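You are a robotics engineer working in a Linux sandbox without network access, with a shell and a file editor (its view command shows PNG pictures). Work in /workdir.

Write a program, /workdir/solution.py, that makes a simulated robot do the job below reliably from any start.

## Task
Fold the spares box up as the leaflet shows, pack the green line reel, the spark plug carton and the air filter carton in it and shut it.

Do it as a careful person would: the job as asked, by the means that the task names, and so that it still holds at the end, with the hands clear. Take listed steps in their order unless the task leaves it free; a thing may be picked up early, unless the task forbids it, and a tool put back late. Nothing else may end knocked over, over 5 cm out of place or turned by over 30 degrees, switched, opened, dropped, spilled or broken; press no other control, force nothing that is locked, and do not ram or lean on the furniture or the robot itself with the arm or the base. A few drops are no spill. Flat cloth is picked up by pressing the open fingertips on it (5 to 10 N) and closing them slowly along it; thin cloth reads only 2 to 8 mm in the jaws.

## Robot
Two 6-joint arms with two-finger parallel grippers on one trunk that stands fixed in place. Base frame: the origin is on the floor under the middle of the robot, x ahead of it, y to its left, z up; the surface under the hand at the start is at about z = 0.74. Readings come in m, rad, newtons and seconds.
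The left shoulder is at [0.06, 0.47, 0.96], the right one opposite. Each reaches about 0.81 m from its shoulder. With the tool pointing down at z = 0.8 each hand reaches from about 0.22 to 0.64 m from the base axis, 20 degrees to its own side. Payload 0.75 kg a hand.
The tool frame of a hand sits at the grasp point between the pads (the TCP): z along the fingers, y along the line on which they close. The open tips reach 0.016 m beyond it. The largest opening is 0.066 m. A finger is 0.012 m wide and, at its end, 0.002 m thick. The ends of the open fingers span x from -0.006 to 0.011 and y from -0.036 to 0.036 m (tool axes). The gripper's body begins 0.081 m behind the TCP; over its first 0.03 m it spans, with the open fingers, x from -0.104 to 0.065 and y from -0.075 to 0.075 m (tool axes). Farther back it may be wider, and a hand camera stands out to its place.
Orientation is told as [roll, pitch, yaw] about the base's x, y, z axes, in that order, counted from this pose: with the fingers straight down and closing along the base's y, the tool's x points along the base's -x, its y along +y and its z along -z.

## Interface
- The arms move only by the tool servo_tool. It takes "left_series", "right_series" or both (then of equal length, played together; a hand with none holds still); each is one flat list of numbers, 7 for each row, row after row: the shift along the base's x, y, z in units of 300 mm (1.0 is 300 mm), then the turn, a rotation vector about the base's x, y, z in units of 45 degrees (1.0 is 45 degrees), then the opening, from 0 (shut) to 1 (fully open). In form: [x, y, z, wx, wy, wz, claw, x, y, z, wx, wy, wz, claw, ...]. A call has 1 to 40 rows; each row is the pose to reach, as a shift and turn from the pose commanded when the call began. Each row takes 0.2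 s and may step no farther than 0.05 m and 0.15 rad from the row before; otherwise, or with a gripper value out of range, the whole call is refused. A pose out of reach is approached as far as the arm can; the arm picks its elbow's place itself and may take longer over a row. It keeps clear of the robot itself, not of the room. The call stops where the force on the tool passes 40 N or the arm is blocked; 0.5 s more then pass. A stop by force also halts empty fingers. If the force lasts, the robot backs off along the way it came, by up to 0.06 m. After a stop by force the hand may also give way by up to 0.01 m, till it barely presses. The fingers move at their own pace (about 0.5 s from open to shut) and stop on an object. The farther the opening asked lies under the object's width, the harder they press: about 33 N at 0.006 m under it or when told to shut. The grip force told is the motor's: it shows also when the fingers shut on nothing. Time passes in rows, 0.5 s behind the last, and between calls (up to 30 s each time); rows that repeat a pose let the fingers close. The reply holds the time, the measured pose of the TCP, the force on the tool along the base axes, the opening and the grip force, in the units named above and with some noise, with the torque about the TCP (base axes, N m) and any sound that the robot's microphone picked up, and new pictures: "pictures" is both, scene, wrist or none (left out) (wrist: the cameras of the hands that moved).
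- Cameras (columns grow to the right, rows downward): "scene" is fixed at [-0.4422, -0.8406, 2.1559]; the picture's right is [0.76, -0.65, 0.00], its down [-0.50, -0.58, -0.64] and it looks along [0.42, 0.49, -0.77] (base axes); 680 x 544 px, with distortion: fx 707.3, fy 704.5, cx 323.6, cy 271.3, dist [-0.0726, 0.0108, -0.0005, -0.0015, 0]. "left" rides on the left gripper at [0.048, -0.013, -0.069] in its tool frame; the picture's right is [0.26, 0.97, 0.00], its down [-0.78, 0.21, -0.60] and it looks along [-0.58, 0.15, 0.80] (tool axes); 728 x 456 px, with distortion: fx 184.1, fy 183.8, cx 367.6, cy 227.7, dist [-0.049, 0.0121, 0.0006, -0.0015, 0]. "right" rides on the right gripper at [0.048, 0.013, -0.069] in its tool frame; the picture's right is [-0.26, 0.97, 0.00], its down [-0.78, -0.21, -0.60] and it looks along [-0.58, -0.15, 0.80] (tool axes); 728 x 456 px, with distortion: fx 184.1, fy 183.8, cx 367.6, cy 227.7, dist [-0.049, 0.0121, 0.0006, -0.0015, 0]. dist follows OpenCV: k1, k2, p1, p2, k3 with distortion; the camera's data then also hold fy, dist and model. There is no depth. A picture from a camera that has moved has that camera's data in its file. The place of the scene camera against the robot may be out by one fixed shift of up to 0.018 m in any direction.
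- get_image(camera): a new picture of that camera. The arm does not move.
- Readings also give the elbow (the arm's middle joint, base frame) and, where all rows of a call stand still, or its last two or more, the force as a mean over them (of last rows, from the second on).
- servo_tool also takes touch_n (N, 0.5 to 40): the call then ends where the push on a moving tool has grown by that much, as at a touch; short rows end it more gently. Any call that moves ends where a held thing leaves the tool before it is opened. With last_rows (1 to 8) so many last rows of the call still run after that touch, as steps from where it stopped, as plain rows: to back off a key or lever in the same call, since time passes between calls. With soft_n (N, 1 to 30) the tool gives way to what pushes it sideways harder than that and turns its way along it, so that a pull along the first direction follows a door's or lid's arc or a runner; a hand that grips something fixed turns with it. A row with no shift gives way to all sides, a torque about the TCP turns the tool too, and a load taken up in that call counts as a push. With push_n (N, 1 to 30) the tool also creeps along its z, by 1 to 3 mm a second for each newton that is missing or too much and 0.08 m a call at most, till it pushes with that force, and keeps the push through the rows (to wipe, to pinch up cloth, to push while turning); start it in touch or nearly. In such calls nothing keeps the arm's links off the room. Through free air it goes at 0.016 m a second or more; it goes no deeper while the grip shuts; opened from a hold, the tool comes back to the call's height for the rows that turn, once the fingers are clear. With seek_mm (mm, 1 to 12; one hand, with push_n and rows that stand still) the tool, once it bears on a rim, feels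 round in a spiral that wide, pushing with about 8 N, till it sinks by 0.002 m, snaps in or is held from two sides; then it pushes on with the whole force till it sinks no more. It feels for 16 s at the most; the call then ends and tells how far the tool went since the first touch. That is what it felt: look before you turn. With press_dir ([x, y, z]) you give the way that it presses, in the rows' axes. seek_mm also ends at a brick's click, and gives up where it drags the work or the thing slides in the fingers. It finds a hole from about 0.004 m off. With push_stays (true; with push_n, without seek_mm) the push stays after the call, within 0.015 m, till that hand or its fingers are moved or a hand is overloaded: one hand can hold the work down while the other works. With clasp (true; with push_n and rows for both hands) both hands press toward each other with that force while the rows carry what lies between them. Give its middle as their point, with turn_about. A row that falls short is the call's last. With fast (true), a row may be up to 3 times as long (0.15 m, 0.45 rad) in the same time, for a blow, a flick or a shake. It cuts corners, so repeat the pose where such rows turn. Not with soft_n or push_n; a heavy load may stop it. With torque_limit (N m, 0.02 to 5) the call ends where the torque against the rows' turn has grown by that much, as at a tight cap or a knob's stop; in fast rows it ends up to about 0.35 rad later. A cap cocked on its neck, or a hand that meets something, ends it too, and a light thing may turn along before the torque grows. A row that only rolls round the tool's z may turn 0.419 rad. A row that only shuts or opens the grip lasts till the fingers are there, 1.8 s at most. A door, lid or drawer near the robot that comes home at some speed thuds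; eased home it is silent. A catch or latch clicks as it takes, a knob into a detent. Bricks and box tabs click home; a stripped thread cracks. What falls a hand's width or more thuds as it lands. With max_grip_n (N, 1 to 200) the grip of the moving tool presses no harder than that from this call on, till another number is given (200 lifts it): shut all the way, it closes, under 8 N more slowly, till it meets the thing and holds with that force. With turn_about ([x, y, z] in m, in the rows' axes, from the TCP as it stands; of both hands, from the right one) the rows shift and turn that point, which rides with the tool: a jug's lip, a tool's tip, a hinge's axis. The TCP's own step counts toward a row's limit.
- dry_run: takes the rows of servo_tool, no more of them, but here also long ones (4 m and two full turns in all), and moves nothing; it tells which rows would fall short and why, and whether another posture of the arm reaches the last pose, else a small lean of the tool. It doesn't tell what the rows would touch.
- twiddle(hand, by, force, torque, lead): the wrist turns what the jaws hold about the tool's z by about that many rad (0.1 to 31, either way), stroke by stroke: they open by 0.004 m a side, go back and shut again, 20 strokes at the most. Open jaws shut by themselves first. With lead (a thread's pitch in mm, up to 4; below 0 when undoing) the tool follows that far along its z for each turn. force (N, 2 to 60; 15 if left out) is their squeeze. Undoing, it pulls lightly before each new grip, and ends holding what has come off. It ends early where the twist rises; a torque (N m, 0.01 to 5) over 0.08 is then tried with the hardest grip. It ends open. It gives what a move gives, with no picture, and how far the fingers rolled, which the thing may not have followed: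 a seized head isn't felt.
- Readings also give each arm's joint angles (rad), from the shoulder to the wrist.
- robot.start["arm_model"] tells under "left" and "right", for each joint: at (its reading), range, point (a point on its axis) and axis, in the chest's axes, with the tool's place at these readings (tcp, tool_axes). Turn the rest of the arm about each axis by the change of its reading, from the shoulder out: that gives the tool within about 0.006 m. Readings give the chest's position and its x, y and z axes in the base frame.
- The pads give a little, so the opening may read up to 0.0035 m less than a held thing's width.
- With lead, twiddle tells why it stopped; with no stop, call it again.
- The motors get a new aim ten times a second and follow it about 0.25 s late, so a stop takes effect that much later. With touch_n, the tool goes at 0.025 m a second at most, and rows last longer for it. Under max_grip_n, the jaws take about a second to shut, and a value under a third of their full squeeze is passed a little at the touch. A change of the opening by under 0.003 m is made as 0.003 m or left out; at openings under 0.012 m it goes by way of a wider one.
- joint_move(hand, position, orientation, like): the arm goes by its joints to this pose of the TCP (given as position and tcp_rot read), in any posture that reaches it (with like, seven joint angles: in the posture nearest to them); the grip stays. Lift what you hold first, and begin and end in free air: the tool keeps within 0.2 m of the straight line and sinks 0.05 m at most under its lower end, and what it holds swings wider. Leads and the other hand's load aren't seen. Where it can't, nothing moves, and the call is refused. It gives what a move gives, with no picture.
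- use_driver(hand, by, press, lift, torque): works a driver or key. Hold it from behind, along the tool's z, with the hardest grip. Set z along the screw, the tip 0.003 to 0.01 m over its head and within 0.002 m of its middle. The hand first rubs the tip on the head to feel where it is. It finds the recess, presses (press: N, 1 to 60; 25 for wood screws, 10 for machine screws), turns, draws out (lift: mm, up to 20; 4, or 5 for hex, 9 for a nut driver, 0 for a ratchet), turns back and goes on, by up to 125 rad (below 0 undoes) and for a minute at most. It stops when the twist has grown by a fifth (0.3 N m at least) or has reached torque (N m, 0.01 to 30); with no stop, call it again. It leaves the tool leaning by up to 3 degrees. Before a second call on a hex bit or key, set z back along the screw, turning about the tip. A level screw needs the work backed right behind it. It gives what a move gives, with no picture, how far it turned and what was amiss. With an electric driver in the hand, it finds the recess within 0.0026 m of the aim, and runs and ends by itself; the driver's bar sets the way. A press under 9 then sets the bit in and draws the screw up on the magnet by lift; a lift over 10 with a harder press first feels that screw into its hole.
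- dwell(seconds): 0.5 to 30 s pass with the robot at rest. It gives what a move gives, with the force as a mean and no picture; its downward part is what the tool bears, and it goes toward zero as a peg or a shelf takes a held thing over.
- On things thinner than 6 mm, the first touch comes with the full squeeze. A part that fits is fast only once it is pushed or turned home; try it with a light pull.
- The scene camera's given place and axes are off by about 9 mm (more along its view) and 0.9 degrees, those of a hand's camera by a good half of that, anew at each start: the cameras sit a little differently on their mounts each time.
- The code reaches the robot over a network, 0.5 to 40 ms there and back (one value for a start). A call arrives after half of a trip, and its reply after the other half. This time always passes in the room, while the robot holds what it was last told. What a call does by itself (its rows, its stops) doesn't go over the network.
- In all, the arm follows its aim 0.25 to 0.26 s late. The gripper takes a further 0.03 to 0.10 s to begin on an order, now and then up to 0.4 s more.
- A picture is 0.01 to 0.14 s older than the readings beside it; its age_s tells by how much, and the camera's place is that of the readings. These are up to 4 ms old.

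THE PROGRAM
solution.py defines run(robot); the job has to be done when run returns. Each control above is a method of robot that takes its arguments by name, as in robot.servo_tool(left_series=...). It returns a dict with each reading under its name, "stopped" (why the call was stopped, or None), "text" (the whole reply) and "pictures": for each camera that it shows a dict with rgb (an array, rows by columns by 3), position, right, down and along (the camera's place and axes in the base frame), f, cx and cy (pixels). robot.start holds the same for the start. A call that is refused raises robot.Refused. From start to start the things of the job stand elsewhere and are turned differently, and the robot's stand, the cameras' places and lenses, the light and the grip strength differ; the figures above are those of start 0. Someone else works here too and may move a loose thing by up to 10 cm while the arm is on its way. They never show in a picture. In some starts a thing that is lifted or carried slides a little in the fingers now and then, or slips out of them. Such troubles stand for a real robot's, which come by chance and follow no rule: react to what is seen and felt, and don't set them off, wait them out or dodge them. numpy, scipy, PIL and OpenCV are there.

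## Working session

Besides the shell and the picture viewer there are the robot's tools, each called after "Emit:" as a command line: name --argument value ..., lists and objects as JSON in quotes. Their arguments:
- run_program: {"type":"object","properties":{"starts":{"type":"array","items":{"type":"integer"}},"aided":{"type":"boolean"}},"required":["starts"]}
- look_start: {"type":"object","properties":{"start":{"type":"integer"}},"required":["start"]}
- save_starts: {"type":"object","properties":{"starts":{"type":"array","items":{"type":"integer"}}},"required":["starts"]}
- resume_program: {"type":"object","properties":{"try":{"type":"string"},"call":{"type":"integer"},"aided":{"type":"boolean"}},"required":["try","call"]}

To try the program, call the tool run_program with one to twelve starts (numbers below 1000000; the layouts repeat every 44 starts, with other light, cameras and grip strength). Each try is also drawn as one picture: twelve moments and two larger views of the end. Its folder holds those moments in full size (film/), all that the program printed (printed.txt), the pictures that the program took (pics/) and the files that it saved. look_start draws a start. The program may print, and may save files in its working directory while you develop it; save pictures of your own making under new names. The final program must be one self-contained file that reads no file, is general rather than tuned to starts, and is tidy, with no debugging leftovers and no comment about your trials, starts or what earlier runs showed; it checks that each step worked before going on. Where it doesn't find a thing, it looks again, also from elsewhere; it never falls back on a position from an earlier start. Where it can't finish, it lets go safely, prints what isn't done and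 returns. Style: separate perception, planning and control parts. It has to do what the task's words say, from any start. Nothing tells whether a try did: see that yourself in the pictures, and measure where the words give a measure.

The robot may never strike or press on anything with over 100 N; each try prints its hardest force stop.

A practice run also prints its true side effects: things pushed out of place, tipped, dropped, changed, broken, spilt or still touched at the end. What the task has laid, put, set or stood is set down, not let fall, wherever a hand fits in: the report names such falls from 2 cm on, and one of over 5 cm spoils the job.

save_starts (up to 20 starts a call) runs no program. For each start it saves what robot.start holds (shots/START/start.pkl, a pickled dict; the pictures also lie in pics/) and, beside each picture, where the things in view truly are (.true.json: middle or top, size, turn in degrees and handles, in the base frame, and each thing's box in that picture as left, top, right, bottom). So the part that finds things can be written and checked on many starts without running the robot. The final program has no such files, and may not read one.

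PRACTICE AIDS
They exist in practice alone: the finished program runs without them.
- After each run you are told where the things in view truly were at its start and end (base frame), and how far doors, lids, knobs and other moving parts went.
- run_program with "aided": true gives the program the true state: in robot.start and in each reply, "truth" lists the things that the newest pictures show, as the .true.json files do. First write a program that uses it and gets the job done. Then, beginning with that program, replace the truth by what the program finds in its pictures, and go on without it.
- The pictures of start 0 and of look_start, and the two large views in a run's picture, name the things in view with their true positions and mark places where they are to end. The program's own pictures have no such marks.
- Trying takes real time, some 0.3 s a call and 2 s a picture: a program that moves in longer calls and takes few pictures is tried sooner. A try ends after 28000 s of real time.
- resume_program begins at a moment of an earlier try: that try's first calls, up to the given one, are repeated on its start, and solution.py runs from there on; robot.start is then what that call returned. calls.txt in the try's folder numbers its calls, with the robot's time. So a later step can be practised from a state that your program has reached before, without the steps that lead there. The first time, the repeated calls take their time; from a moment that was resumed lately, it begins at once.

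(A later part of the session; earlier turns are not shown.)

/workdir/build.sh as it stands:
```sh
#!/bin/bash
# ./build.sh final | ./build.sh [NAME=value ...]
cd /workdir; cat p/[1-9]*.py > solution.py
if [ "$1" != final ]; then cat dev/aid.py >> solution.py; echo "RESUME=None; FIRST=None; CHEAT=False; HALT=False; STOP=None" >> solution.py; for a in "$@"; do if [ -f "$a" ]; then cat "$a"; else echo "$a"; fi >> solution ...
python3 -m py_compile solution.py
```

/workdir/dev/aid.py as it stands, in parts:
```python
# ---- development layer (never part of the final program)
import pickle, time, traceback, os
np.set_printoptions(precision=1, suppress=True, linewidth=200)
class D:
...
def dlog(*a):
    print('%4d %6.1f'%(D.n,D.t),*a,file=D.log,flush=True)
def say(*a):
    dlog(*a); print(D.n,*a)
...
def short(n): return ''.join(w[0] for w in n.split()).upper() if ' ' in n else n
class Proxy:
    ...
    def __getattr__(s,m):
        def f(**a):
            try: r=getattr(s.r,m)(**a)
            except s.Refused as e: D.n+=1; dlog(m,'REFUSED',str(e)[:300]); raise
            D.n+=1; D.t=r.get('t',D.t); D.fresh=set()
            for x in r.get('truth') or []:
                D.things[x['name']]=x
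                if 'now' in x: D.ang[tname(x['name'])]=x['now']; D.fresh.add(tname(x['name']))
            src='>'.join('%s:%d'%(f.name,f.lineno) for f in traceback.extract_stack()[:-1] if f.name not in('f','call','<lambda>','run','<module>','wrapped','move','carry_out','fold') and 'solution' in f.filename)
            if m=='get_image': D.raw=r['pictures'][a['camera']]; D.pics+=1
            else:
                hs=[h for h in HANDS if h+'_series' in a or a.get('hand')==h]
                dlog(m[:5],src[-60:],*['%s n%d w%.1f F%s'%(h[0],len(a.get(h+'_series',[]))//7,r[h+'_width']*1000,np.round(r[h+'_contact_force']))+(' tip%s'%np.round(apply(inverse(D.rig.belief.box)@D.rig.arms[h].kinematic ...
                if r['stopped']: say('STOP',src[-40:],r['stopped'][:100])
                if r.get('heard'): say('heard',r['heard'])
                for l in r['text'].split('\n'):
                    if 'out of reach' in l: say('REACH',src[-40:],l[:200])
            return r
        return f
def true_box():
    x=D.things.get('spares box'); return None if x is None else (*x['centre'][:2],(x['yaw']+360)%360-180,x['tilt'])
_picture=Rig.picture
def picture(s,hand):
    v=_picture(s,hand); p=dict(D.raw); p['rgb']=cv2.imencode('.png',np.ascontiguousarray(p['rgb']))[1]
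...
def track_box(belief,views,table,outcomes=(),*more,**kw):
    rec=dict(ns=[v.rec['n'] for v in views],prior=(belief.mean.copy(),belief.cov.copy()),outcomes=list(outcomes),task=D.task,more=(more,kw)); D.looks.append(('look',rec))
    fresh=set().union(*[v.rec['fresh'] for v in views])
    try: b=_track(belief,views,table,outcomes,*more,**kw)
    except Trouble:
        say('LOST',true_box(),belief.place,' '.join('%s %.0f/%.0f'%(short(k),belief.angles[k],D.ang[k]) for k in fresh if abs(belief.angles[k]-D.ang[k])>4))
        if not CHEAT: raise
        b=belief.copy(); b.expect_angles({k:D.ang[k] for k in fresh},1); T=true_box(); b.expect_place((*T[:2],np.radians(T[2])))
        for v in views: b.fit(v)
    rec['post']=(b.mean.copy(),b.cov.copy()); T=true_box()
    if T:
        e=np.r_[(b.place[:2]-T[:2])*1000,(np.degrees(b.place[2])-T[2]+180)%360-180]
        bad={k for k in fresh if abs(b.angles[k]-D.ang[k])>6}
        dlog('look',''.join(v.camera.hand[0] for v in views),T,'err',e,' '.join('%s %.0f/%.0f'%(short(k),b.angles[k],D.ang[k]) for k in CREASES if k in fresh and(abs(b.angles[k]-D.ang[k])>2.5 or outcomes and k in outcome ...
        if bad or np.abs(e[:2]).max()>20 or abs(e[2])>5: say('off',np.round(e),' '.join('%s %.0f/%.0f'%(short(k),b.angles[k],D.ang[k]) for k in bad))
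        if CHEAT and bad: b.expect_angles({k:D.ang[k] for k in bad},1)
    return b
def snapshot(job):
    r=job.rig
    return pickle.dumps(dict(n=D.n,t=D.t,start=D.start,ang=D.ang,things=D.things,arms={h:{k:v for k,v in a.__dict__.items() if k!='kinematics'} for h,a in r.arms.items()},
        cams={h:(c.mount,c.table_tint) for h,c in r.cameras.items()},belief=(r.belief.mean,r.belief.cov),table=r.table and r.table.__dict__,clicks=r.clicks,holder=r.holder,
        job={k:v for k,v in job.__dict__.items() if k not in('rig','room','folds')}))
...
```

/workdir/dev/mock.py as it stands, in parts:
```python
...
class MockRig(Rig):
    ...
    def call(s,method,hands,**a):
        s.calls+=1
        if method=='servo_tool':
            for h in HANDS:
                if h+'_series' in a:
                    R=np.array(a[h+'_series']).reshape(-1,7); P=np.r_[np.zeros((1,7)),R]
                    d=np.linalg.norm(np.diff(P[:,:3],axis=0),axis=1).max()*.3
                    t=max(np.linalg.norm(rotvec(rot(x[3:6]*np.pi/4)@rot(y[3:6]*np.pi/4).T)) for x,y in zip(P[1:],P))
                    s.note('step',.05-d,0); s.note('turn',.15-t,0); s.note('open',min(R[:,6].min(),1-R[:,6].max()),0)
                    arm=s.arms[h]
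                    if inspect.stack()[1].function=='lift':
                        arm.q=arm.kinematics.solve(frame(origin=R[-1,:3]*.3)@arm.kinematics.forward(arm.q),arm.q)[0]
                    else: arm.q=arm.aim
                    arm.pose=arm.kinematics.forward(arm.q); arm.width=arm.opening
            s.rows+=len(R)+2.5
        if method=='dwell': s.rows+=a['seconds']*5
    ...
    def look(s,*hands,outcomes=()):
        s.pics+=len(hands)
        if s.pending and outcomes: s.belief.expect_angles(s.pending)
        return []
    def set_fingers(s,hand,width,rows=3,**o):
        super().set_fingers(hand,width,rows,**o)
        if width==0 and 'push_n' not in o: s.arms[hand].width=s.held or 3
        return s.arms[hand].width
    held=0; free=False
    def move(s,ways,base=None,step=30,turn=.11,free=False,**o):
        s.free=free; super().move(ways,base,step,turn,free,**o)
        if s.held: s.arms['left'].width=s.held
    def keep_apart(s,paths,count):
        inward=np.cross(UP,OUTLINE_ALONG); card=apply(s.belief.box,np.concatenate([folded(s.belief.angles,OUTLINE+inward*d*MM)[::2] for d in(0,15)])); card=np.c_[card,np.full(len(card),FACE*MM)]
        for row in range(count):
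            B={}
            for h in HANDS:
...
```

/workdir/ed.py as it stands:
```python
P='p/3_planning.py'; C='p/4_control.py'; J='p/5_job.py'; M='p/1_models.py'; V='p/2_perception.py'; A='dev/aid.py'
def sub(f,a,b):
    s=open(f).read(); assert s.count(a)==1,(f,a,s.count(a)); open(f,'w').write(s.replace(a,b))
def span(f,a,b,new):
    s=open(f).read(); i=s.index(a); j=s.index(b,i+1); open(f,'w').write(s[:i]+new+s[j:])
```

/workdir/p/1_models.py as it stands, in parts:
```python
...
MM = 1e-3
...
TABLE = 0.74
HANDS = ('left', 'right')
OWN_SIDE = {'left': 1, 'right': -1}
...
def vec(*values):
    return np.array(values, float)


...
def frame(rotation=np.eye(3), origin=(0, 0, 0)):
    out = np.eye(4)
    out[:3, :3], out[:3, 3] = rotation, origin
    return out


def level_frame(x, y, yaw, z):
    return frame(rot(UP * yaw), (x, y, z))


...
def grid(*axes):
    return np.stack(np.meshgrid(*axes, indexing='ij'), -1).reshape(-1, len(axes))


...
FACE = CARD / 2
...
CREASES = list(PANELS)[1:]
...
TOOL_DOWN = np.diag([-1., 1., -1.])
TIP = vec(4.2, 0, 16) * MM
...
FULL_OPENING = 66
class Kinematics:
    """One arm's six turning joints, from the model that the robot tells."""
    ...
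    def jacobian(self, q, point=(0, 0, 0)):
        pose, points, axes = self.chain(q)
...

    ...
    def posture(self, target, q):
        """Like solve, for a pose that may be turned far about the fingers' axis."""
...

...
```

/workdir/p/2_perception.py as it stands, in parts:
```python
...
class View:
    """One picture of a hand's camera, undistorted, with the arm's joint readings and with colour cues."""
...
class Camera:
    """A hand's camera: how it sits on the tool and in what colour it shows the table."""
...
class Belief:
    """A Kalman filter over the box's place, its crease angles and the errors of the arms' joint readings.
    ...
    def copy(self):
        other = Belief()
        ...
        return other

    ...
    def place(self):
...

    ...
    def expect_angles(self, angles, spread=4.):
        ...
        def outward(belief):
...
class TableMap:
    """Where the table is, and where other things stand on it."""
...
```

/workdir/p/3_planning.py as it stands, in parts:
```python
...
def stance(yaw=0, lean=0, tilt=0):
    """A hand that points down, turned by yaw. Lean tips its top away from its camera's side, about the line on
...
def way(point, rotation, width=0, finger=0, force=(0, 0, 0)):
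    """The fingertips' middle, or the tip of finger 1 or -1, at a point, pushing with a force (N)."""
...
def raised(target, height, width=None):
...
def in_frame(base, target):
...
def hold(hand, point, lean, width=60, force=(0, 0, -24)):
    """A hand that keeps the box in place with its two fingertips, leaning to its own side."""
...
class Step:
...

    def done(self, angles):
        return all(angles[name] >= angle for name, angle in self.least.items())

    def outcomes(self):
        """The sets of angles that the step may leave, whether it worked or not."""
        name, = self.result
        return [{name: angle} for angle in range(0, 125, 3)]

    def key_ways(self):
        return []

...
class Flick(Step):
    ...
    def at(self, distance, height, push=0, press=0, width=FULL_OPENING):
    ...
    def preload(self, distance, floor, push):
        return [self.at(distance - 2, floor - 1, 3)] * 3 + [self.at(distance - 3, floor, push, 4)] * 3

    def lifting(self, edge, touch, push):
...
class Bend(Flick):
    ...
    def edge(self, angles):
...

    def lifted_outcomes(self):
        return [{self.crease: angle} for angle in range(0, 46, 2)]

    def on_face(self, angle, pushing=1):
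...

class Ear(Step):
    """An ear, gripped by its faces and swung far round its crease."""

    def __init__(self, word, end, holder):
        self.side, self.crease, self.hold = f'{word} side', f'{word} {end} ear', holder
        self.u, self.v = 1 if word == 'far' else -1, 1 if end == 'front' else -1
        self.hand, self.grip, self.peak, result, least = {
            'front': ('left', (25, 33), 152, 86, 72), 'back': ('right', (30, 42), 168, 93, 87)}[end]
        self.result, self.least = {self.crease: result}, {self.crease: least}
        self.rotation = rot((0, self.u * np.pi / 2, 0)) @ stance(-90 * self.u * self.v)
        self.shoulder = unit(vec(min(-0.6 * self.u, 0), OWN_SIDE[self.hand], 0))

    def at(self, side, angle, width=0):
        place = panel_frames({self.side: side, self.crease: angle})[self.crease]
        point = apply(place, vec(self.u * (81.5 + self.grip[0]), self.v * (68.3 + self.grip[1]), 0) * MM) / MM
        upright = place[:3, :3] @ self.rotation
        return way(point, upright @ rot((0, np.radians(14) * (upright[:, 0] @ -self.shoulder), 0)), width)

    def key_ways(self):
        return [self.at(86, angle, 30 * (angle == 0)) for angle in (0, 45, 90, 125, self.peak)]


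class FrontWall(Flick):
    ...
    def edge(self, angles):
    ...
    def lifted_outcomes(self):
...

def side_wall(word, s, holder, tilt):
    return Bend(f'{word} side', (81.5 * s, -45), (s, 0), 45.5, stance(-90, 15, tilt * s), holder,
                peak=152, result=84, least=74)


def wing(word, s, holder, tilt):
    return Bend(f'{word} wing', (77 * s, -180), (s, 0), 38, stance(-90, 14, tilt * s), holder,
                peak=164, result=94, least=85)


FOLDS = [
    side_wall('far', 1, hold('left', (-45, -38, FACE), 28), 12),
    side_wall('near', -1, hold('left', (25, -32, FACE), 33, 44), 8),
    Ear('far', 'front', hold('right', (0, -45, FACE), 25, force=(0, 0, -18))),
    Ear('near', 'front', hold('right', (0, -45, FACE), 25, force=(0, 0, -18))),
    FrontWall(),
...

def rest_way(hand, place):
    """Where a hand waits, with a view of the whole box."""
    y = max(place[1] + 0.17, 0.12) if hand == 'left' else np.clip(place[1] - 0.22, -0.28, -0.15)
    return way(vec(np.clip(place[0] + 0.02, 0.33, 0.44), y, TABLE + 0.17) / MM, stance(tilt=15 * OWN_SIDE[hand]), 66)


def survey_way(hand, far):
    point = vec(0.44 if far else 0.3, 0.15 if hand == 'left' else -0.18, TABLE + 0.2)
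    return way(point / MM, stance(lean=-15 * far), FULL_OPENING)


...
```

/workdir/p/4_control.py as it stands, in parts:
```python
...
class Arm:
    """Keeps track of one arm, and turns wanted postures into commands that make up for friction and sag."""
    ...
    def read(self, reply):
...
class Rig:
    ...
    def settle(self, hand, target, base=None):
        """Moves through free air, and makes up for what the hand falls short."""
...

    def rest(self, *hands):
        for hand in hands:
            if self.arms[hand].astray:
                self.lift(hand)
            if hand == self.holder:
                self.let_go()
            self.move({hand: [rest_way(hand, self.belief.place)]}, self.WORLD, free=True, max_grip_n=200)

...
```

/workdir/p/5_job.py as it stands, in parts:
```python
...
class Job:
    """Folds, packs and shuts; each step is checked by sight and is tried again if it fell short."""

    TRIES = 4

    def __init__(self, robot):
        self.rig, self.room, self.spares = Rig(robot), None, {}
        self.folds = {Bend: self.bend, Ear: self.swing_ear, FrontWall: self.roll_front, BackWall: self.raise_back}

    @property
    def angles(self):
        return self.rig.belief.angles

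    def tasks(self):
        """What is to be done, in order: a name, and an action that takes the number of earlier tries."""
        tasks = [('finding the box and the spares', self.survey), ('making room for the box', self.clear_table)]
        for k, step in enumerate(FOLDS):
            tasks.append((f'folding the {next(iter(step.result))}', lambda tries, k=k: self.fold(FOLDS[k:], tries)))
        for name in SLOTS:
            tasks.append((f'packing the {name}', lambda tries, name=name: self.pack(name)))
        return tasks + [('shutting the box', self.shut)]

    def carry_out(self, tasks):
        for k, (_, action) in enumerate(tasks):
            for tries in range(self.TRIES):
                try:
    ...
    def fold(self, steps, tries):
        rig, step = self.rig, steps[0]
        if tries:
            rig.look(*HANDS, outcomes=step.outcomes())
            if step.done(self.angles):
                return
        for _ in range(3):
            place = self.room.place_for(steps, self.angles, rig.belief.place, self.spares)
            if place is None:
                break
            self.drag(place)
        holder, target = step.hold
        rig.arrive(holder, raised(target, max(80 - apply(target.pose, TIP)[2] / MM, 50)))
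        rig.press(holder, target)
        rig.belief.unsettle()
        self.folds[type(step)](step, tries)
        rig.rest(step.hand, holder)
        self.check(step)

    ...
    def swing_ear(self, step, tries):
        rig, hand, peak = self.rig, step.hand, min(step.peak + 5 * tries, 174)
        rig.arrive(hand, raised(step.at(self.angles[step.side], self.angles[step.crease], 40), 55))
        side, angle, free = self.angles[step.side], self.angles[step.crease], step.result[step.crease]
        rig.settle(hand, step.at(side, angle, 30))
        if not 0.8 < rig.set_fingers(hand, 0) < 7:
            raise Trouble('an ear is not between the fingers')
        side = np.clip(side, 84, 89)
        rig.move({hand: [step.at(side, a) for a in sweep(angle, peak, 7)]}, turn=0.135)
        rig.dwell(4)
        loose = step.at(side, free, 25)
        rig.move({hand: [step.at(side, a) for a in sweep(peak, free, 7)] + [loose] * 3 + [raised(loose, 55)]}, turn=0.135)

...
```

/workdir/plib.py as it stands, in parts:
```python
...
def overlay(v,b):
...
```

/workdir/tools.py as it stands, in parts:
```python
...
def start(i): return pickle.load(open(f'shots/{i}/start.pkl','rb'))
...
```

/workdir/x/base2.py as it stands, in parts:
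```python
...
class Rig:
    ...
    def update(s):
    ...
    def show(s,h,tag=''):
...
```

```bash
cd /workdir; cat runs/066_start8/dev.txt | cut -c1-190 | sed -n '1,100p' | grep -v settle
```

```text
  72  100.8 == folding the far side 0
  73  104.3 servo drag:1619>arrive:1429 l n7 w40.1 F[-3.  6.  1.] tip[ -1. 140.  73.] 
  74  104.3 look l (0.425, -0.163, 11.0, 0) err [ 4.  -2.8  1.3] 
  75  106.0 servo drag:1619>arrive:1429 r n4 w39.9 F[ 1. -1.  2.] tip[   0. -166.   76.] 
  76  106.0 look r (0.425, -0.163, 11.0, 0) err [ 3.5 -2.4  1.2] 
  77  107.4 servo drag:1621 l n3 w0.0 F[ 0. -1.  1.] tip[ -0. 141.  10.] r n3 w0.0 F[ 0. -0.  2.] tip[   1. -166.   13.] 
  78  108.5 servo drag:1622 l n3 w0.0 F[-1.  2.  0.] tip[ -2. 141.  -0.] r n3 w0.0 F[-2. -1. 11.] tip[   2. -166.    5.] 
  79  109.8 servo drag:1625 l n4 w0.0 F[ 2. -3.  7.] tip[ -1. 141.  -1.] r n4 w0.0 F[ 0. -2. 16.] tip[   2. -167.    5.] 
  80  113.6 servo drag:1626 l n16 w0.0 F[ 2. -4.  3.] tip[ 36. 260.  -1.] r n16 w0.0 F[ 3. -8. 14.] tip[-43. -43.   5.] 
  81  114.7 servo drag:1634 l n3 w0.0 F[-3.  1.  7.] tip[ 41. 266.  -1.] r n3 w0.0 F[  4. -10.  14.] tip[-48. -33.   4.] 
  82  115.5 servo drag:1634 l n1 w0.0 F[-6.  8. 12.] tip[ 45. 267.  -1.] r n1 w0.0 F[ 7. -5. 14.] tip[-54. -28.   4.] 
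  83  116.4 servo drag:1634 l n2 w0.0 F[-6.  8. 12.] tip[ 45. 268.  -2.] r n2 w0.0 F[ -2. -11.  19.] tip[-54. -27.   5.] 
  84  117.7 servo drag:1636 l n4 w0.0 F[ 0.  1. -3.] tip[ 46. 265.  75.] r n4 w0.0 F[-0.  0. -3.] tip[-53. -29.  75.] 
  85  119.1 servo drag:1638>rest:1423 l n4 w65.9 F[ 0. -1. -2.] tip[  2. 172. 168.] 
  86  120.8 servo drag:1638>rest:1423 r n6 w65.9 F[-3. -1. -1.] tip[  43. -217.  165.] 
  88  120.8 look lr (0.399, -0.048, -5.0, 0) err [ 1.6 -1.4  1.2] 
  89  125.5 servo arrive:1429 l n16 w60.0 F[-4.  6.  1.] tip[-45. -38.  80.] 
  90  125.5 look l (0.399, -0.048, -5.0, 0) err [ 1.4 -2.3  1.4] 
  91  126.8 servo press:1396 l n3 w60.0 F[-3.  6.  2.] tip[-45. -38.  14.] 
  92  127.9 servo press:1397 l n3 w60.0 F[-3.  5.  4.] tip[-45. -40.   6.] 
  93  129.4 servo press:1400 l n5 w59.9 F[ 2. -2. 11.] tip[-45. -39.   4.] 
  94  130.9 servo press:1400 l n5 w59.9 F[ 5. -7. 20.] tip[-44. -39.   4.] 
  95  134.8 servo bend:1691>flick:1671>arrive:1429 r n17 w65.9 F[-6. -4. -0.] tip[ 92. -45.  69.] 
  96  134.8 look r (0.398, -0.048, -5.0, 0) err [ 1.2 -0.9  1.3] 
 100  138.8 servo bend:1691>flick:1679 r n4 w65.4 F[-3. -3.  8.] tip[100. -45.   7.] 
 101  141.6 servo bend:1691>flick:1681 l n11 w60.4 F[-6. -6. 16.] tip[-43. -39.   5.] r n11 w65.9 F[13. -3.  6.] tip[ 93. -45.   7.] 
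 102  144.9 servo bend:1691>flick:1684 r n14 w65.9 F[12. -2.  3.] tip[ 73. -45.  46.] 
 103  146.8 servo bend:1691>flick:1685 l n7 w60.2 F[ 6. -8. 13.] tip[-44. -38.   5.] r n7 w65.9 F[ 7.  4. -2.] tip[ 95. -45.  67.] 
 104  147.6 servo bend:1691>flick:1687>arrive:1429 r n1 w65.9 F[ 7.  4. -3.] tip[ 95. -46.  67.] 
 105  147.6 look r (0.398, -0.045, -5.0, 0) err [0.7 0.1 0.9] FS 26/25
 109  155.3 servo bend:1694 l n22 w60.0 F[ 1. -6. 15.] tip[-44. -39.   4.] r n22 w30.0 F[ 4.  1. 13.] tip[ 40. -44.  28.] 
 110  160.9 dwell bend:1695>dwell:1319 
 111  162.8 servo bend:1696 r n7 w63.8 F[ 1. -0. -3.] tip[ 67. -45.  83.] 
 112  166.9 servo rest:1423 r n18 w63.8 F[5. 3. 0.] tip[  37. -217.  171.] 
 113  169.0 servo rest:1422>let_go:1405 l n8 w60.0 F[ 1. -2. -3.] tip[-44. -38.  75.] 
 114  172.8 servo rest:1423 l n16 w65.9 F[ 4. -4. -1.] tip[  9. 171. 168.] 
 116  172.8 look lr (0.397, -0.043, -5.0, 0) err [ 1.3 -0.9  1. ] FFE 0/-3 FBE -0/-3
 116  172.8 far side@72 72s 0.397 -0.043 -5 FFE=-3 FS=83 FBE=-3
 116  172.8 == folding the near side 0
 117  177.9 servo arrive:1429 l n14 w44.1 F[-5.  6.  1.] tip[ 26. -32.  81.] 
 118  177.9 look l (0.397, -0.043, -5.0, 0) err [ 0.9 -1.2  1.1] FFE 0/-3 FBE -0/-3
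 119  179.4 servo press:1396 l n3 w44.1 F[-5.  6.  2.] tip[ 26. -32.  14.] 
 120  180.5 servo press:1397 l n3 w44.1 F[-3.  3.  2.] tip[ 27. -33.   4.] 
 121  182.0 servo press:1400 l n5 w43.7 F[ 3. -2. 12.] tip[ 27. -33.   4.] 
 122  183.5 servo press:1400 l n5 w43.7 F[ 6. -6. 23.] tip[ 27. -33.   3.] 
 123  188.5 servo bend:1691>flick:1671>arrive:1429 r n22 w63.8 F[-2. -4.  1.] tip[-95. -44.  70.] 
 124  188.5 look r (0.397, -0.043, -5.0, 0) err [0.7 1.4 1.5] FFE 0/-3 FBE -0/-3
 128  192.4 servo bend:1691>flick:1679 r n4 w64.2 F[ -8. -12.  18.] tip[-99. -44.   6.] 
 129  194.9 servo bend:1691>flick:1681 l n10 w42.9 F[14. -7. 20.] tip[ 25. -35.   2.] r n10 w63.8 F[-2. -1. -0.] tip[-58. -54.  12.] 
 130  196.6 servo bend:1691>flick:1685 l n6 w43.3 F[ 3. -4. 15.] tip[ 23. -34.   4.] r n6 w63.8 F[-0.  0. -3.] tip[-94. -44.  69.] 
 131  197.3 servo bend:1691>flick:1687>arrive:1429 r n1 w63.8 F[-1.  0. -3.] tip[-94. -44.  70.] 
 132  197.3 look r (0.394, -0.041, -5.0, 0) err [1.2 1.6 1.3] FFE 0/-3 FBE -0/-3 NS 3/0
 136  201.5 servo bend:1691>flick:1679 r n4 w64.2 F[ -6. -11.  19.] tip[-99. -44.   6.] 
 137  204.0 servo bend:1691>flick:1681 l n10 w42.6 F[14. -7. 16.] tip[ 23. -35.   3.] r n10 w65.9 F[-18.  -2.   0.] tip[-94. -43.   8.] 
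 138  207.2 servo bend:1691>flick:1684 r n13 w63.8 F[-0. -0. -3.] tip[-39. -57.  45.] 
 139  209.1 servo bend:1691>flick:1685 l n7 w43.3 F[ 5. -9. 15.] tip[ 22. -33.   3.] r n7 w63.8 F[-1. -0. -2.] tip[-93. -45.  69.] 
 140  209.8 servo bend:1691>flick:1687>arrive:1429 r n1 w63.8 F[ 1.  2. -2.] tip[-93. -45.  70.] 
 141  209.8 look r (0.392, -0.039, -5.0, 0) err [1.6 1.2 1.7] FFE 0/-3 FBE -0/-3 NS 7/4
 145  214.1 servo bend:1691>flick:1679 r n5 w64.8 F[ -8. -13.  20.] tip[-100.  -47.    6.] 
 146  216.8 servo bend:1691>flick:1681 l n11 w42.4 F[11. -0. 17.] tip[ 18. -32.   3.] r n11 w65.9 F[-20.  -4.   2.] tip[-94. -42.   9.] 
 147  219.8 servo bend:1691>flick:1684 r n12 w64.6 F[-5.  1. -3.] tip[-44. -52.  45.] 
 148  221.7 servo bend:1691>flick:1685 l n7 w43.3 F[ 5. -9. 15.] tip[ 18. -32.   3.] r n7 w63.8 F[-0. -0. -2.] tip[-94. -45.  68.] 
 149  222.4 servo bend:1691>flick:1687>arrive:1429 r n1 w63.8 F[-0. -0. -2.] tip[-94. -44.  69.] 
 150  222.4 look r (0.391, -0.037, -4.0, 0) err [4.6 2.7 0.6] FFE 0/-3 FBE -0/-3 NS 47/50
 154  229.4 servo bend:1694 l n19 w42.8 F[ 7. -6. 16.] tip[ 14. -34.   4.] r n19 w31.2 F[-13. -13.  22.] tip[-40. -45.  27.] 
 155  234.9 dwell bend:1695>dwell:1319 
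 156  236.8 servo bend:1696 r n7 w65.9 F[ 0. -0. -2.] tip[-66. -45.  83.] 
 157  241.7 servo rest:1423 r n21 w65.9 F[ 1.  1. -3.] tip[  34. -218.  168.] 
 158  243.8 servo rest:1422>let_go:1405 l n8 w44.1 F[-0.  0. -3.] tip[ 16. -32.  72.] 
 159  247.1 servo rest:1423 l n14 w65.9 F[ 4. -4. -1.] tip[ 10. 170. 167.] 
 161  247.1 look lr (0.39, -0.035, -4.0, 0) err [ 1.3 -1.2  0.6] FFE -0/-3 FBE -1/-3 NFE 1/-36
 161  247.1 off [ 1. -1.  1.] NFE 1/-36
 161  247.1 near side@116 74s 0.390 -0.035 -4 NS=91 NFE=-36 NBE=-36
 161  247.1 == folding the far front ear 0
 162  252.9 servo drag:1619>arrive:1429 l n4 w40.5 F[1. 0. 1.] tip[ -2. 138.  78.] 
 163  252.9 look l (0.39, -0.035, -4.0, 0) err [ 2.3 -1.5  0.6] FFE -0/-3 FBE -1/-3 NS 100/91
 163  252.9 off [ 2. -1.  1.] NS 100/91
 164  254.5 servo drag:1619>arrive:1429 r n4 w39.7 F[ 0. -1.  2.] tip[  -0. -164.   78.] 
 165  254.5 look r (0.39, -0.035, -4.0, 0) err [ 1.8 -1.1  0.6] FFE -0/-3 FBE -1/-3
 166  255.8 servo drag:1621 l n3 w0.0 F[ 1. -0.  1.] tip[ -1. 140.  12.] r n3 w0.0 F[0. 2. 2.] tip[  -0. -165.   11.] 
 167  256.9 servo drag:1622 l n3 w0.0 F[-3.  4.  5.] tip[ -2. 141.   1.] r n3 w0.0 F[-3. -3.  9.] tip[   0. -165.    4.] 
 168  258.1 servo drag:1625 l n3 w0.0 F[-1.  1. 15.] tip[ -1. 140.   1.] r n3 w0.0 F[-1. -3. 18.] tip[  -0. -165.    4.] 
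```

```bash
cd /workdir; cat > t22.py <<'E'
exec(open('plib.py').read())
s=tools.start(8); K={h:Kinematics(s,h) for h in HANDS}
box=level_frame(.38,-.03,0,TABLE)
for st in FOLDS:
    if isinstance(st,Flick):
        k=K[st.hand]; w=in_frame(box,st.at(st.length,0)); q=k.posture(w.pose,k.home)[0]; J=k.jacobian(q,TIP+vec(0,st.finger*.033,0))[1][:3]
        C=J@np.diag(1/k.STIFFNESS)@J.T*1000; B=np.array([[*-st.out,0],[st.out[1],-st.out[0],0],[0,0,1]]); C=B@C@B.T
        sl=np.abs(np.linalg.inv(k.jacobian(q,TIP)[1]).T[:3]*(Arm.SLACK*k.STIFFNESS)); 
        np.set_printoptions(precision=2); print(next(iter(st.result)),'C(in,side,up)',C[0],C[1,1:],C[2,2:],'K',np.linalg.inv(C)[0],np.linalg.inv(C)[2])
E
python3 t22.py
```

```text
far side C(in,side,up) [ 2.61 -1.83 -0.6 ] [ 3.13 -0.69] [1.54] K [1.23 0.91 0.89] [0.89 0.82 1.36]
near side C(in,side,up) [ 2.18 -0.31  0.4 ] [1.62 0.77] [0.86] K [ 0.66  0.48 -0.74] [-0.74 -1.51  2.88]
front C(in,side,up) [ 2.   -0.82  0.54] [2.29 0.5 ] [0.88] K [ 0.95  0.53 -0.88] [-0.88 -0.77  2.11]
far wing C(in,side,up) [ 1.83 -0.99 -0.66] [ 2.87 -0.49] [1.09] K [1.24 0.6  1.02] [1.02 0.66 1.84]
near wing C(in,side,up) [1.68 0.11 0.44] [1.28 0.46] [0.47] K [ 0.87  0.34 -1.16] [-1.16 -1.67  4.88]
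flap C(in,side,up) [1.59 0.22 0.25] [ 1.7  -0.52] [0.51] K [ 0.78 -0.31 -0.7 ] [-0.7   1.15  3.48]
```

```bash
cd /workdir; ls runs/066_start8/film; cat > film.py <<'E'
import sys,cv2,glob,tools
# film.py run idx... : crops of film frames
run=sorted(glob.glob('runs/%s*'%sys.argv[1]))[0]; F=sorted(glob.glob(run+'/film/*'))
ims=[]
for k in sys.argv[2:]:
    im=cv2.imread(F[int(k)]); h,w=im.shape[:2]; im=im[int(.25*h):int(.85*h),int(.2*w):int(.75*w)]; im=cv2.resize(im,None,fx=640/im.shape[1],fy=640/im.shape[1],interpolation=cv2.INTER_CUBIC); cv2.putText(im,F[int(k)].split('/')[-1],(4,18),0,.6,(0,0,255),2); ims.append(im)
cv2.imwrite('v/a.png',tools.grid(ims,2))
E
```

```text
00_0s.png
01_26s.png
02_47s.png
03_72s.png
04_93s.png
05_114s.png
06_135s.png
07_167s.png
08_199s.png
09_253s.png
10_296s.png
11_329s.png
```

```bash
cd /workdir; python3 - <<'E'
from ed import *
sub(A,'''                    if 'out of reach' in l: say('REACH',src[-40:],l[:200])
''','''                    if 'out of reach' in l: say('REACH',src[-40:],l[:200])
                if PEEK and re.search(PEEK,src):
                    before=dict(D.ang); fresh=set()
                    for c in PEEKCAM or hs[-1:] or ['right']:
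                        p=s.get_image(camera=c)['pictures'][c]['rgb'][...,::-1]; cv2.imwrite('peek%03d_%s.jpg'%(D.n,c),p if c=='scene' else p[::-1,::-1]); fresh|=D.fresh
                    dlog('   peek',true_box(),' '.join('%s=%.0f'%(short(k),D.ang[k]) for k in CREASES if k in fresh and abs(D.ang[k]-before.get(k,0))>.7))
''')
sub(A,"import pickle, time, traceback, os","import pickle, time, traceback, os, re")
sub(A,"def snapshot(job):","""_drag=Job.drag
def drag(s,place):
    _drag(s,place); say('drag to %.3f %.3f %.0f'%(*place[:2],np.degrees(place[2])),'err',np.round((s.rig.belief.place-place)*(1000,1000,57.3)))
Job.drag=drag
def snapshot(job):""")
sub('build.sh','STOP=None','STOP=None; PEEK=None; PEEKCAM=None')
sub(P,'''        return [self.at(distance - 2, floor - 1, 3)] * 3 + [self.at(distance - 3, floor, push, 4)] * 3
''','''        """The push is built up with the tip firmly on the table, along which it then slides to the edge."""
        return [self.at(distance - 1, floor, push * share, press)
                for share, press in ((0.3, 8), (1, 11), (1, 11), (1, 9), (1, 7), (1, 5), (1, 4))]
''')
sub(P,"peak=152, result=84, least=74)","peak=146, result=84, least=74)")
sub(P,'''    def lifted_outcomes(self):
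        return [{self.crease: angle} for angle in range(0, 46, 2)]
''','''    def lifted_outcomes(self):
        return [{self.crease: angle} for angle in range(0, 70, 2)]
''')
sub(J,'''        side, angle, free = self.angles[step.side], self.angles[step.crease], step.result[step.crease]
        rig.settle(hand, step.at(side, angle, 30))''','''        side, angle, free = self.angles[step.side], max(self.angles[step.crease], 8), step.result[step.crease]
        rig.settle(hand, step.at(side, angle, step.OPENING))''')
sub(J,"raised(step.at(self.angles[step.side], self.angles[step.crease], 40), 55))","raised(step.at(self.angles[step.side], max(self.angles[step.crease], 8), step.OPENING), 55))")
sub(P,'''    """An ear, gripped by its faces and swung far round its crease."""
''','''    """An ear, gripped by its faces and swung far round its crease."""

    OPENING = 56
''')
sub(P,"[self.at(86, angle, 30 * (angle == 0)) for angle in (0, 45, 90, 125, self.peak)]","[self.at(86, 8, self.OPENING)] + [self.at(86, angle) for angle in (45, 90, 125, self.peak)]")
sub('dev/mock.py',"else: arm.q=arm.aim","elif not (h==s.holder and s.holding): arm.q=arm.aim")
sub('dev/mock.py',"s.free=free; super()","s.free=free; s.holding='hold' in o; super()")
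sub('dev/mock.py',"held=0; free=False","held=0; free=False; holding=False")
E
./build.sh CHEAT=True HALT=True "RESUME='066_start8'" "PEEK='bend:\d+$|bend.*dwell|flick:\d+$'" "STOP='front ear'"
```

```text
solution.py:1914: SyntaxWarning: invalid escape sequence '\d'
  PEEK='bend:\d+$|bend.*dwell|flick:\d+$'
```

Emit:
resume_program --try "066_start8" --call 116 --aided true

```text
start 8: the program ran to its end; ended at 224 s after 34 calls; force stops 0; side effects: none; picture: runs/067_start8/film.png
truly, at the start (base frame, m): spares box middle [0.425, -0.163, 0.741], turned -169.0 degrees; green line reel middle [0.348, 0.196, 0.749], turned -109.0 degrees; spares box inside top [0.425, -0.165, 0.743], turned -169.0 degrees; spark plug carton middle [0.446, 0.175, 0.749], turned -116.0 degrees; air filter carton middle [0.539, 0.202, 0.748], turned -74.0 degrees; spares box inner wall middle [0.397, -0.02, 0.741], turned to 0.0 degrees (shut 90.0, open 0.0); spares box right side middle [0.323, -0.183, 0.741], turned to 0.0 degrees (shut 90.0, open 0.0); spares box right front ear middle [0.304, -0.088, 0.741], turned to -0.0 degrees (shut 90.0, open 0.0); spares box wall top middle [0.402, -0.045, 0.741], turned to -0.0 degrees (shut 90.0, open 0.0); spares box front wall middle [0.407, -0.071, 0.741], turned to -0.0 degrees (shut 90.0, open 0.0); spares box right back ear middle [0.341, -0.275, 0.741], turned to 0.0 degrees (shut 90.0, open 0.0); spares box left front ear middle [0.509, -0.048, 0.741], turned to -0.0 degrees (shut 90.0, open 0.0); spares box back wall middle [0.443, -0.256, 0.741], turned to -0.0 degrees (shut 90.0, open 0.0); spares box left side middle [0.527, -0.143, 0.741], turned to 0.0 degrees (shut 90.0, open 0.0);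 spares box right lid wing middle [0.369, -0.364, 0.741], turned to 0.0 degrees (shut 90.0, open 0.0); spares box left back ear middle [0.545, -0.235, 0.741], turned to 0.0 degrees (shut 90.0, open 0.0)
truly, at the end (base frame, m): spares box middle [0.394, -0.039, 0.742], turned 175.0 degrees; green line reel middle [0.314, 0.248, 0.749], turned -109.0 degrees; spares box inside top [0.394, -0.041, 0.743], turned 175.0 degrees; spark plug carton middle [0.38, 0.345, 0.749], turned -116.0 degrees; air filter carton middle [0.399, 0.257, 0.748], turned -75.0 degrees; spares box inner wall middle [0.406, 0.106, 0.742], turned to 0.0 degrees (shut 90.0, open 0.0); spares box wall top middle [0.404, 0.081, 0.742], turned to -0.0 degrees (shut 90.0, open 0.0); spares box left front ear middle [0.488, 0.05, 0.764], turned to -3.3 degrees (shut 90.0, open 0.0); spares box lid middle [0.378, -0.222, 0.742], turned to -0.0 degrees (shut 90.0, open 0.0); spares box left lid wing middle [0.472, -0.232, 0.742], turned to 0.1 degrees (shut 90.0, open 0.0); spares box lid flap middle [0.371, -0.306, 0.742], turned to 0.0 degrees (shut 90.0, open 0.0); spares box front wall middle [0.402, 0.055, 0.742], turned to 0.0 degrees (shut 90.0, open 0.0); spares box right front ear middle [0.312, 0.064, 0.763], turned to -13.7 degrees (shut 90.0, open 0.0); spares box left back ear middle [0.471, -0.14, 0.764], turned to -3.3 degrees (shut 90.0, open 0.0); spares box back wall middle [0.386, -0.133, 0.742], turned to 0.0 degrees (shut 90.0, open 0.0); spares box right lid wing middle [0.284, -0.217, 0.742], turned to 0.1 degrees (shut 90.0, open 0.0)
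truly, parts that move: spares box inner wall turns from 90 (shut) to 0 (open) degrees: 0 at the start, 0 to 0 on the way, 0 at the end; spares box right side turns from 90 (shut) to 0 (open) degrees: 0 at the start, 0 to 147.6 on the way, 85.3 at the end; spares box right front ear turns from 90 (shut) to 0 (open) degrees: -0 at the start, -32 to -0 on the way, -13.7 at the end; spares box wall top turns from 90 (shut) to 0 (open) degrees: -0 at the start, -0 to -0 on the way, -0 at the end; spares box front wall turns from 90 (shut) to 0 (open) degrees: -0 at the start, -0 to -0 on the way, 0 at the end; spares box right back ear turns from 90 (shut) to 0 (open) degrees: 0 at the start, -32 to 0 on the way, -13.8 at the end; spares box left front ear turns from 90 (shut) to 0 (open) degrees: -0 at the start, -17.9 to -0 on the way, -3.3 at the end; spares box back wall turns from 90 (shut) to 0 (open) degrees: -0 at the start, -0 to -0 on the way, 0 at the end
solution.py:1914: SyntaxWarning: invalid escape sequence '\d'
  PEEK='bend:\d+$|bend.*dwell|flick:\d+$'
resumed ('folding the near side', 0) 172.8 172.9
150 off [ 1. -1.  1.] NFE 1/-14
150 TROUBLE folding the near side 0 the near side sprang back fold:1664>check:1670
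150 near side@116 50s 0.394 -0.039 -5 NS=85 NFE=-14 NBE=-14
150 END t=223 pics=12
```

```bash
cd /workdir; cat runs/067_start8/dev.txt | cut -c1-190 | grep -v -E "settle|rest|press:"
```

```text
 116  172.8 == folding the near side 0
 117  176.8 servo arrive:1433 l n14 w44.1 F[-4.  6.  1.] tip[ 26. -32.  81.] 
 118  176.8 look l (0.397, -0.043, -5.0, 0) err [ 1.1 -1.3  1.1] FFE 0/-3 FBE -0/-3
 123  187.4 servo bend:1695>flick:1675>arrive:1433 r n22 w63.8 F[-1. -3.  1.] tip[-95. -43.  70.] 
 124  187.4 look r (0.397, -0.043, -5.0, 0) err [1.2 1.  1.3] FFE 0/-3 FBE -0/-3
 127  190.6 servo bend:1695>flick:1683 r n4 w64.4 F[-10. -16.  21.] tip[-100.  -45.    5.] 
 128  190.6    peek (0.397, -0.043, -5.0, 0) 
 129  193.2 servo bend:1695>flick:1685 l n10 w43.5 F[16. -9. 22.] tip[ 26. -34.   3.] r n10 w65.9 F[-16.  -1.   0.] tip[-94. -46.   5.] 
 130  193.2    peek (0.396, -0.043, -5.0, 0) 
 131  196.3 servo bend:1695>flick:1688 r n13 w63.8 F[-2. -1. -0.] tip[-42. -55.  53.] 
 132  196.3    peek (0.396, -0.043, -5.0, 0) 
 133  198.1 servo bend:1695>flick:1689 l n6 w43.5 F[ 3. -5. 17.] tip[ 23. -33.   4.] r n6 w63.8 F[-0.  0. -2.] tip[-95. -43.  70.] 
 134  198.1    peek (0.395, -0.041, -5.0, 0) 
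 135  198.8 servo bend:1695>flick:1691>arrive:1433 r n1 w63.8 F[ 2.  0. -2.] tip[-94. -43.  70.] 
 136  198.8 look r (0.395, -0.041, -5.0, 0) err [1.3 0.6 1.4] FFE 0/-3 FBE -0/-3 NS 40/39
 140  205.6 servo bend:1698 l n18 w43.3 F[ 7. -5. 16.] tip[ 24. -32.   3.] r n18 w31.0 F[-10.  -8.  18.] tip[-40. -46.  28.] 
 141  205.6    peek (0.394, -0.04, -5.0, 0) 
 142  211.1 dwell bend:1699>dwell:1323 
 143  211.1    peek (0.394, -0.039, -5.0, 0) 
 144  213.1 servo bend:1700 r n7 w65.9 F[-0.  1. -2.] tip[-67. -45.  83.] 
 145  213.1    peek (0.394, -0.039, -5.0, 0) 
 150  223.5 look lr (0.394, -0.039, -5.0, 0) err [ 0.9 -1.1  1.1] FFE -0/-3 FBE -1/-3 NFE 1/-14
 150  223.5 off [ 1. -1.  1.] NFE 1/-14
 150  223.5 TROUBLE folding the near side 0 the near side sprang back fold:1664>check:1670
 150  223.5 near side@116 50s 0.394 -0.039 -5 NS=85 NFE=-14 NBE=-14
 150  223.5 END t=223 pics=12
```

```bash
cd /workdir; cat >> plib.py <<'E'
class Log:
    def __init__(s,run):
        s.dir=sorted(glob.glob('/workdir/runs/%s*'%run))[0]; L=pickle.load(open(s.dir+'/looks.pkl','rb')); s.pics={r['n']:r for k,r in L if k=='pic'}; s.looks=[r for k,r in L if k=='look']
        s.snaps={k:pickle.loads(v) for k,v in pickle.load(open(s.dir+'/snaps.pkl','rb')).items()}; S=s.snaps['end',0]; st=S['start']; s.cams={}
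        for h in HANDS:
            T=frame(Rotation.from_euler('xyz',st[h+'_tcp_rot']).as_matrix()@TOOL_DOWN,st[h+'_position']); c=s.cams[h]=Camera(h,Kinematics(st,h),st['pictures'][h],T); c.mount,c.table_tint=S['cams'][h]
        if S['table']: s.table=TableMap.__new__(TableMap); s.table.__dict__.update(S['table'])
    def view(s,n):
        r=s.pics[n]; p=dict(r['pic']); p['rgb']=cv2.imdecode(p['rgb'],1); v=View(p,s.cams[r['hand']],r['q']); v.rec=r; return v
    def belief(s,pair):
        b=Belief(); b.mean,b.cov=pair[0].copy(),pair[1].copy(); return b
    def look(s,n): return [l for l in s.looks if n in l['ns']][0]
E
cat > show.py <<'E'
exec(open('plib.py').read())
# show.py run n... : pictures with the belief after the look ('-' suffix: plain)
L=Log(sys.argv[1]); ims=[]
for a in sys.argv[2:]:
    n=int(a.rstrip('-')); v=L.view(n)
    try: l=L.look(n); b=L.belief(l.get('post') or l['prior'])
    except IndexError: b=L.belief(v.rec['belief'])
    im=v.colour[::-1,::-1,::-1].astype(np.uint8).copy() if a.endswith('-') else overlay(v,b); cv2.putText(im,a,(4,18),0,.6,(0,0,255),2); ims.append(im)
cv2.imwrite('v/a.png',tools.grid(ims,min(2,len(ims))))
E
python3 show.py 067 149 150 149- 150-
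```

```text
(no output)
```

View /workdir/v/a.png

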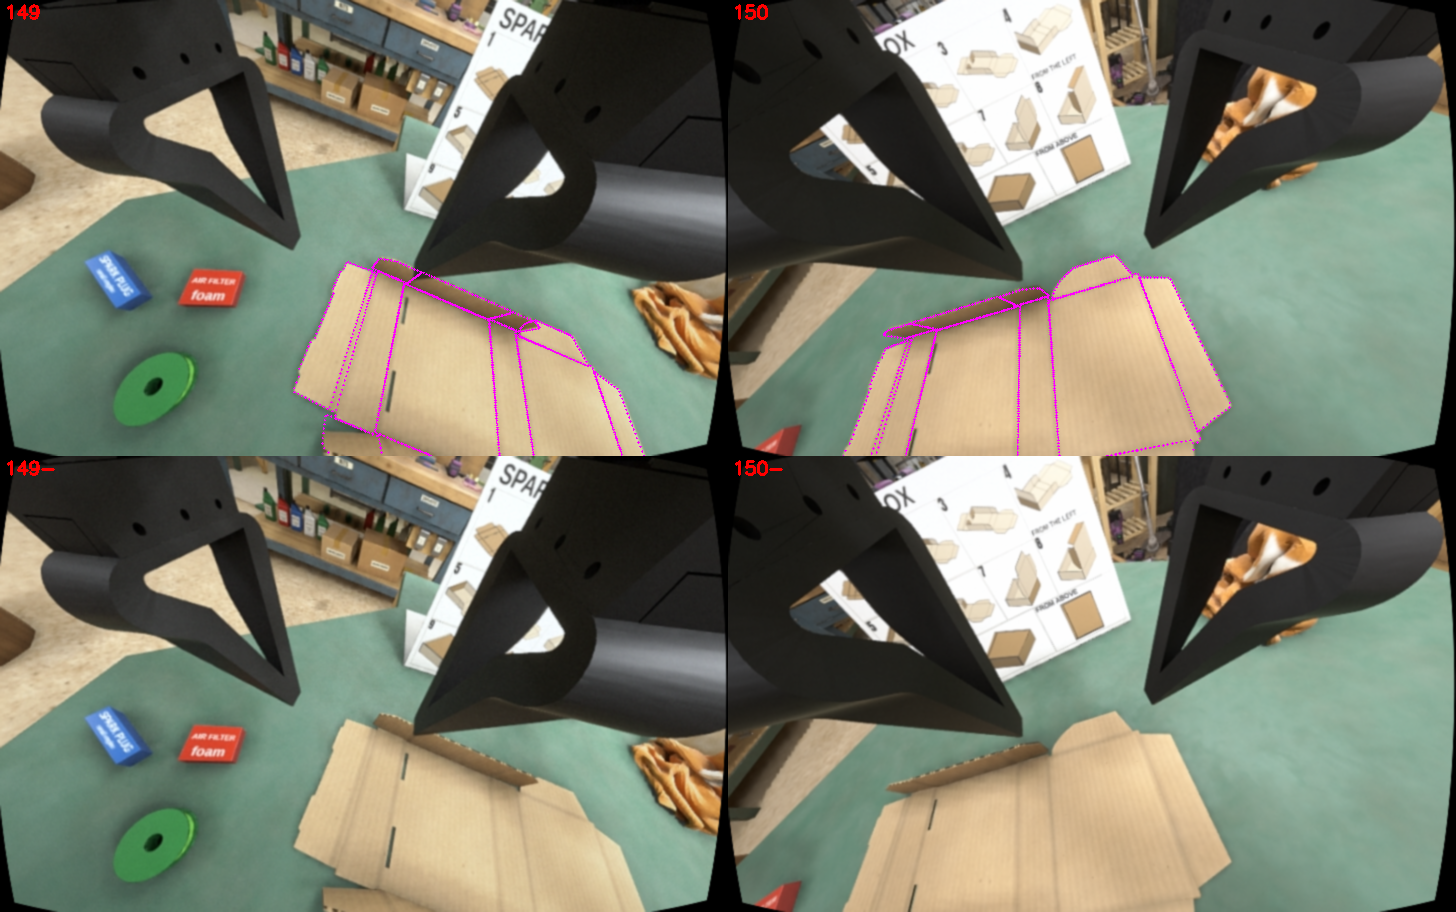

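```bash
cd /workdir; python3 - <<'E'
from ed import *
span(P,'def rest_way(','def survey_way(','''def rest_way(hand, place, focus):
    """Where a hand waits, with a view of the box's near side (focus -1), its middle or its far side (1)."""
    x = np.clip(place[0] + np.interp(focus, (-1, 0, 1), (-0.035, -0.01, 0.03)), 0.3, 0.44)
    y = max(place[1] + 0.17, 0.12) if hand == 'left' else np.clip(place[1] - 0.22, -0.28, -0.15)
    lean = np.interp(focus, (-1, 0, 1), (20, 8, 0))
    return way(vec(x, y, TABLE + 0.17) / MM, stance(0, lean, 15 * OWN_SIDE[hand]), FULL_OPENING)


''')
sub(C,"def rest(self, *hands):","def rest(self, *hands, focus=0):")
sub(C,"rest_way(hand, self.belief.place)","rest_way(hand, self.belief.place, focus)")
sub(J,"        rig.rest(step.hand, holder)\n","        rig.rest(step.hand, holder, focus=step.focus)\n")
sub(J,'''        if tries:
            rig.look(*HANDS, outcomes=step.outcomes())''','''        if tries:
            rig.rest(*HANDS, focus=step.focus)
            rig.look(*HANDS, outcomes=step.outcomes())''')
sub(P,'''    def done(self, angles):''','''    @property
    def name(self):
        return next(iter(self.result))

    @property
    def focus(self):
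        return {'near': -1, 'far': 1}.get(self.name.split()[0], 0)

    def done(self, angles):''')
sub(P,'''        name, = self.result
        return [{name: angle} for angle in range(0, 125, 3)]''','''        return [self.result] + [{self.name: angle} for angle in range(0, 125, 3)]''')
sub(P,'''        """The sets of angles that the step may leave, whether it worked or not."""''','''        """The sets of angles that the step may leave, whether it worked or not; the likeliest comes first."""''')
sub(P,'''class Ear(Step):''','''class Side(Bend):
    """A side wall. Far over, its ears meet the flat end walls and are bent outward."""

    def __init__(self, word, holder, tilt, peak):
        s = 1 if word == 'far' else -1
        super().__init__(f'{word} side', (81.5 * s, -45), (s, 0), 45.5, stance(-90, 15, tilt * s), holder, peak, 84, 74)
        self.ears = f'{word} front ear', f'{word} back ear'

    def outcomes(self):
        return [{**option, **dict.fromkeys(self.ears, ear)} for option in super().outcomes()
                for ear in ((-7, -22, -37) if 80 < option[self.crease] < 100 else (0,))]


class Ear(Step):''')
span(P,'def side_wall(','def wing(','')
sub(P,"side_wall('far', 1, hold('left', (-45, -38, FACE), 28), 12)","Side('far', hold('left', (-45, -38, FACE), 28), tilt=12, peak=152)")
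sub(P,"side_wall('near', -1, hold('left', (25, -32, FACE), 33, 44), 8)","Side('near', hold('left', (25, -32, FACE), 33, 44), tilt=8, peak=144)")
sub(P,'''    def key_ways(self):
        return [self.at(86, 8,''','''    def outcomes(self):
        return super().outcomes() + [{self.crease: angle} for angle in range(-40, 0, 8)]

    def key_ways(self):
        return [self.at(86, 8,''')
sub(J,"self.folds = {Bend: self.bend, Ear","self.folds = {Side: self.bend, Bend: self.bend, Ear")
s=open(J).read().replace("{next(iter(step.result))}","{step.name}"); open(J,'w').write(s)
sub(A,'''    fresh=set().union(*[v.rec['fresh'] for v in views])
''','''    fresh=set().union(*[v.rec['fresh'] for v in views])
    if outcomes and not set(outcomes[0])<=fresh:
        n=D.n; D.rig.robot.get_image(camera='scene'); fresh|=D.fresh
    rec['ang']=dict(D.ang); rec['fresh']=fresh; rec['box']=true_box()
''')
sub(A,"if abs(b.angles[k]-D.ang[k])>6}","if abs(b.angles[k]-D.ang[k])>(6 if not outcomes or k not in outcomes[0] else 4)}")
E
cat > dev/force_ok.py <<'E'
_check=Job.check
def check(s,step):
    try: _check(s,step)
    except Trouble as e:
        if 'sprang' not in str(e) or all(k in D.looks[-1][1]['fresh'] for k in step.least): raise
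        say('FORCED',e); s.rig.belief.expect_angles(step.result)
Job.check=check
E
./build.sh CHEAT=True HALT=True "RESUME='066_start8'" dev/force_ok.py
```

```text
(no output)
```

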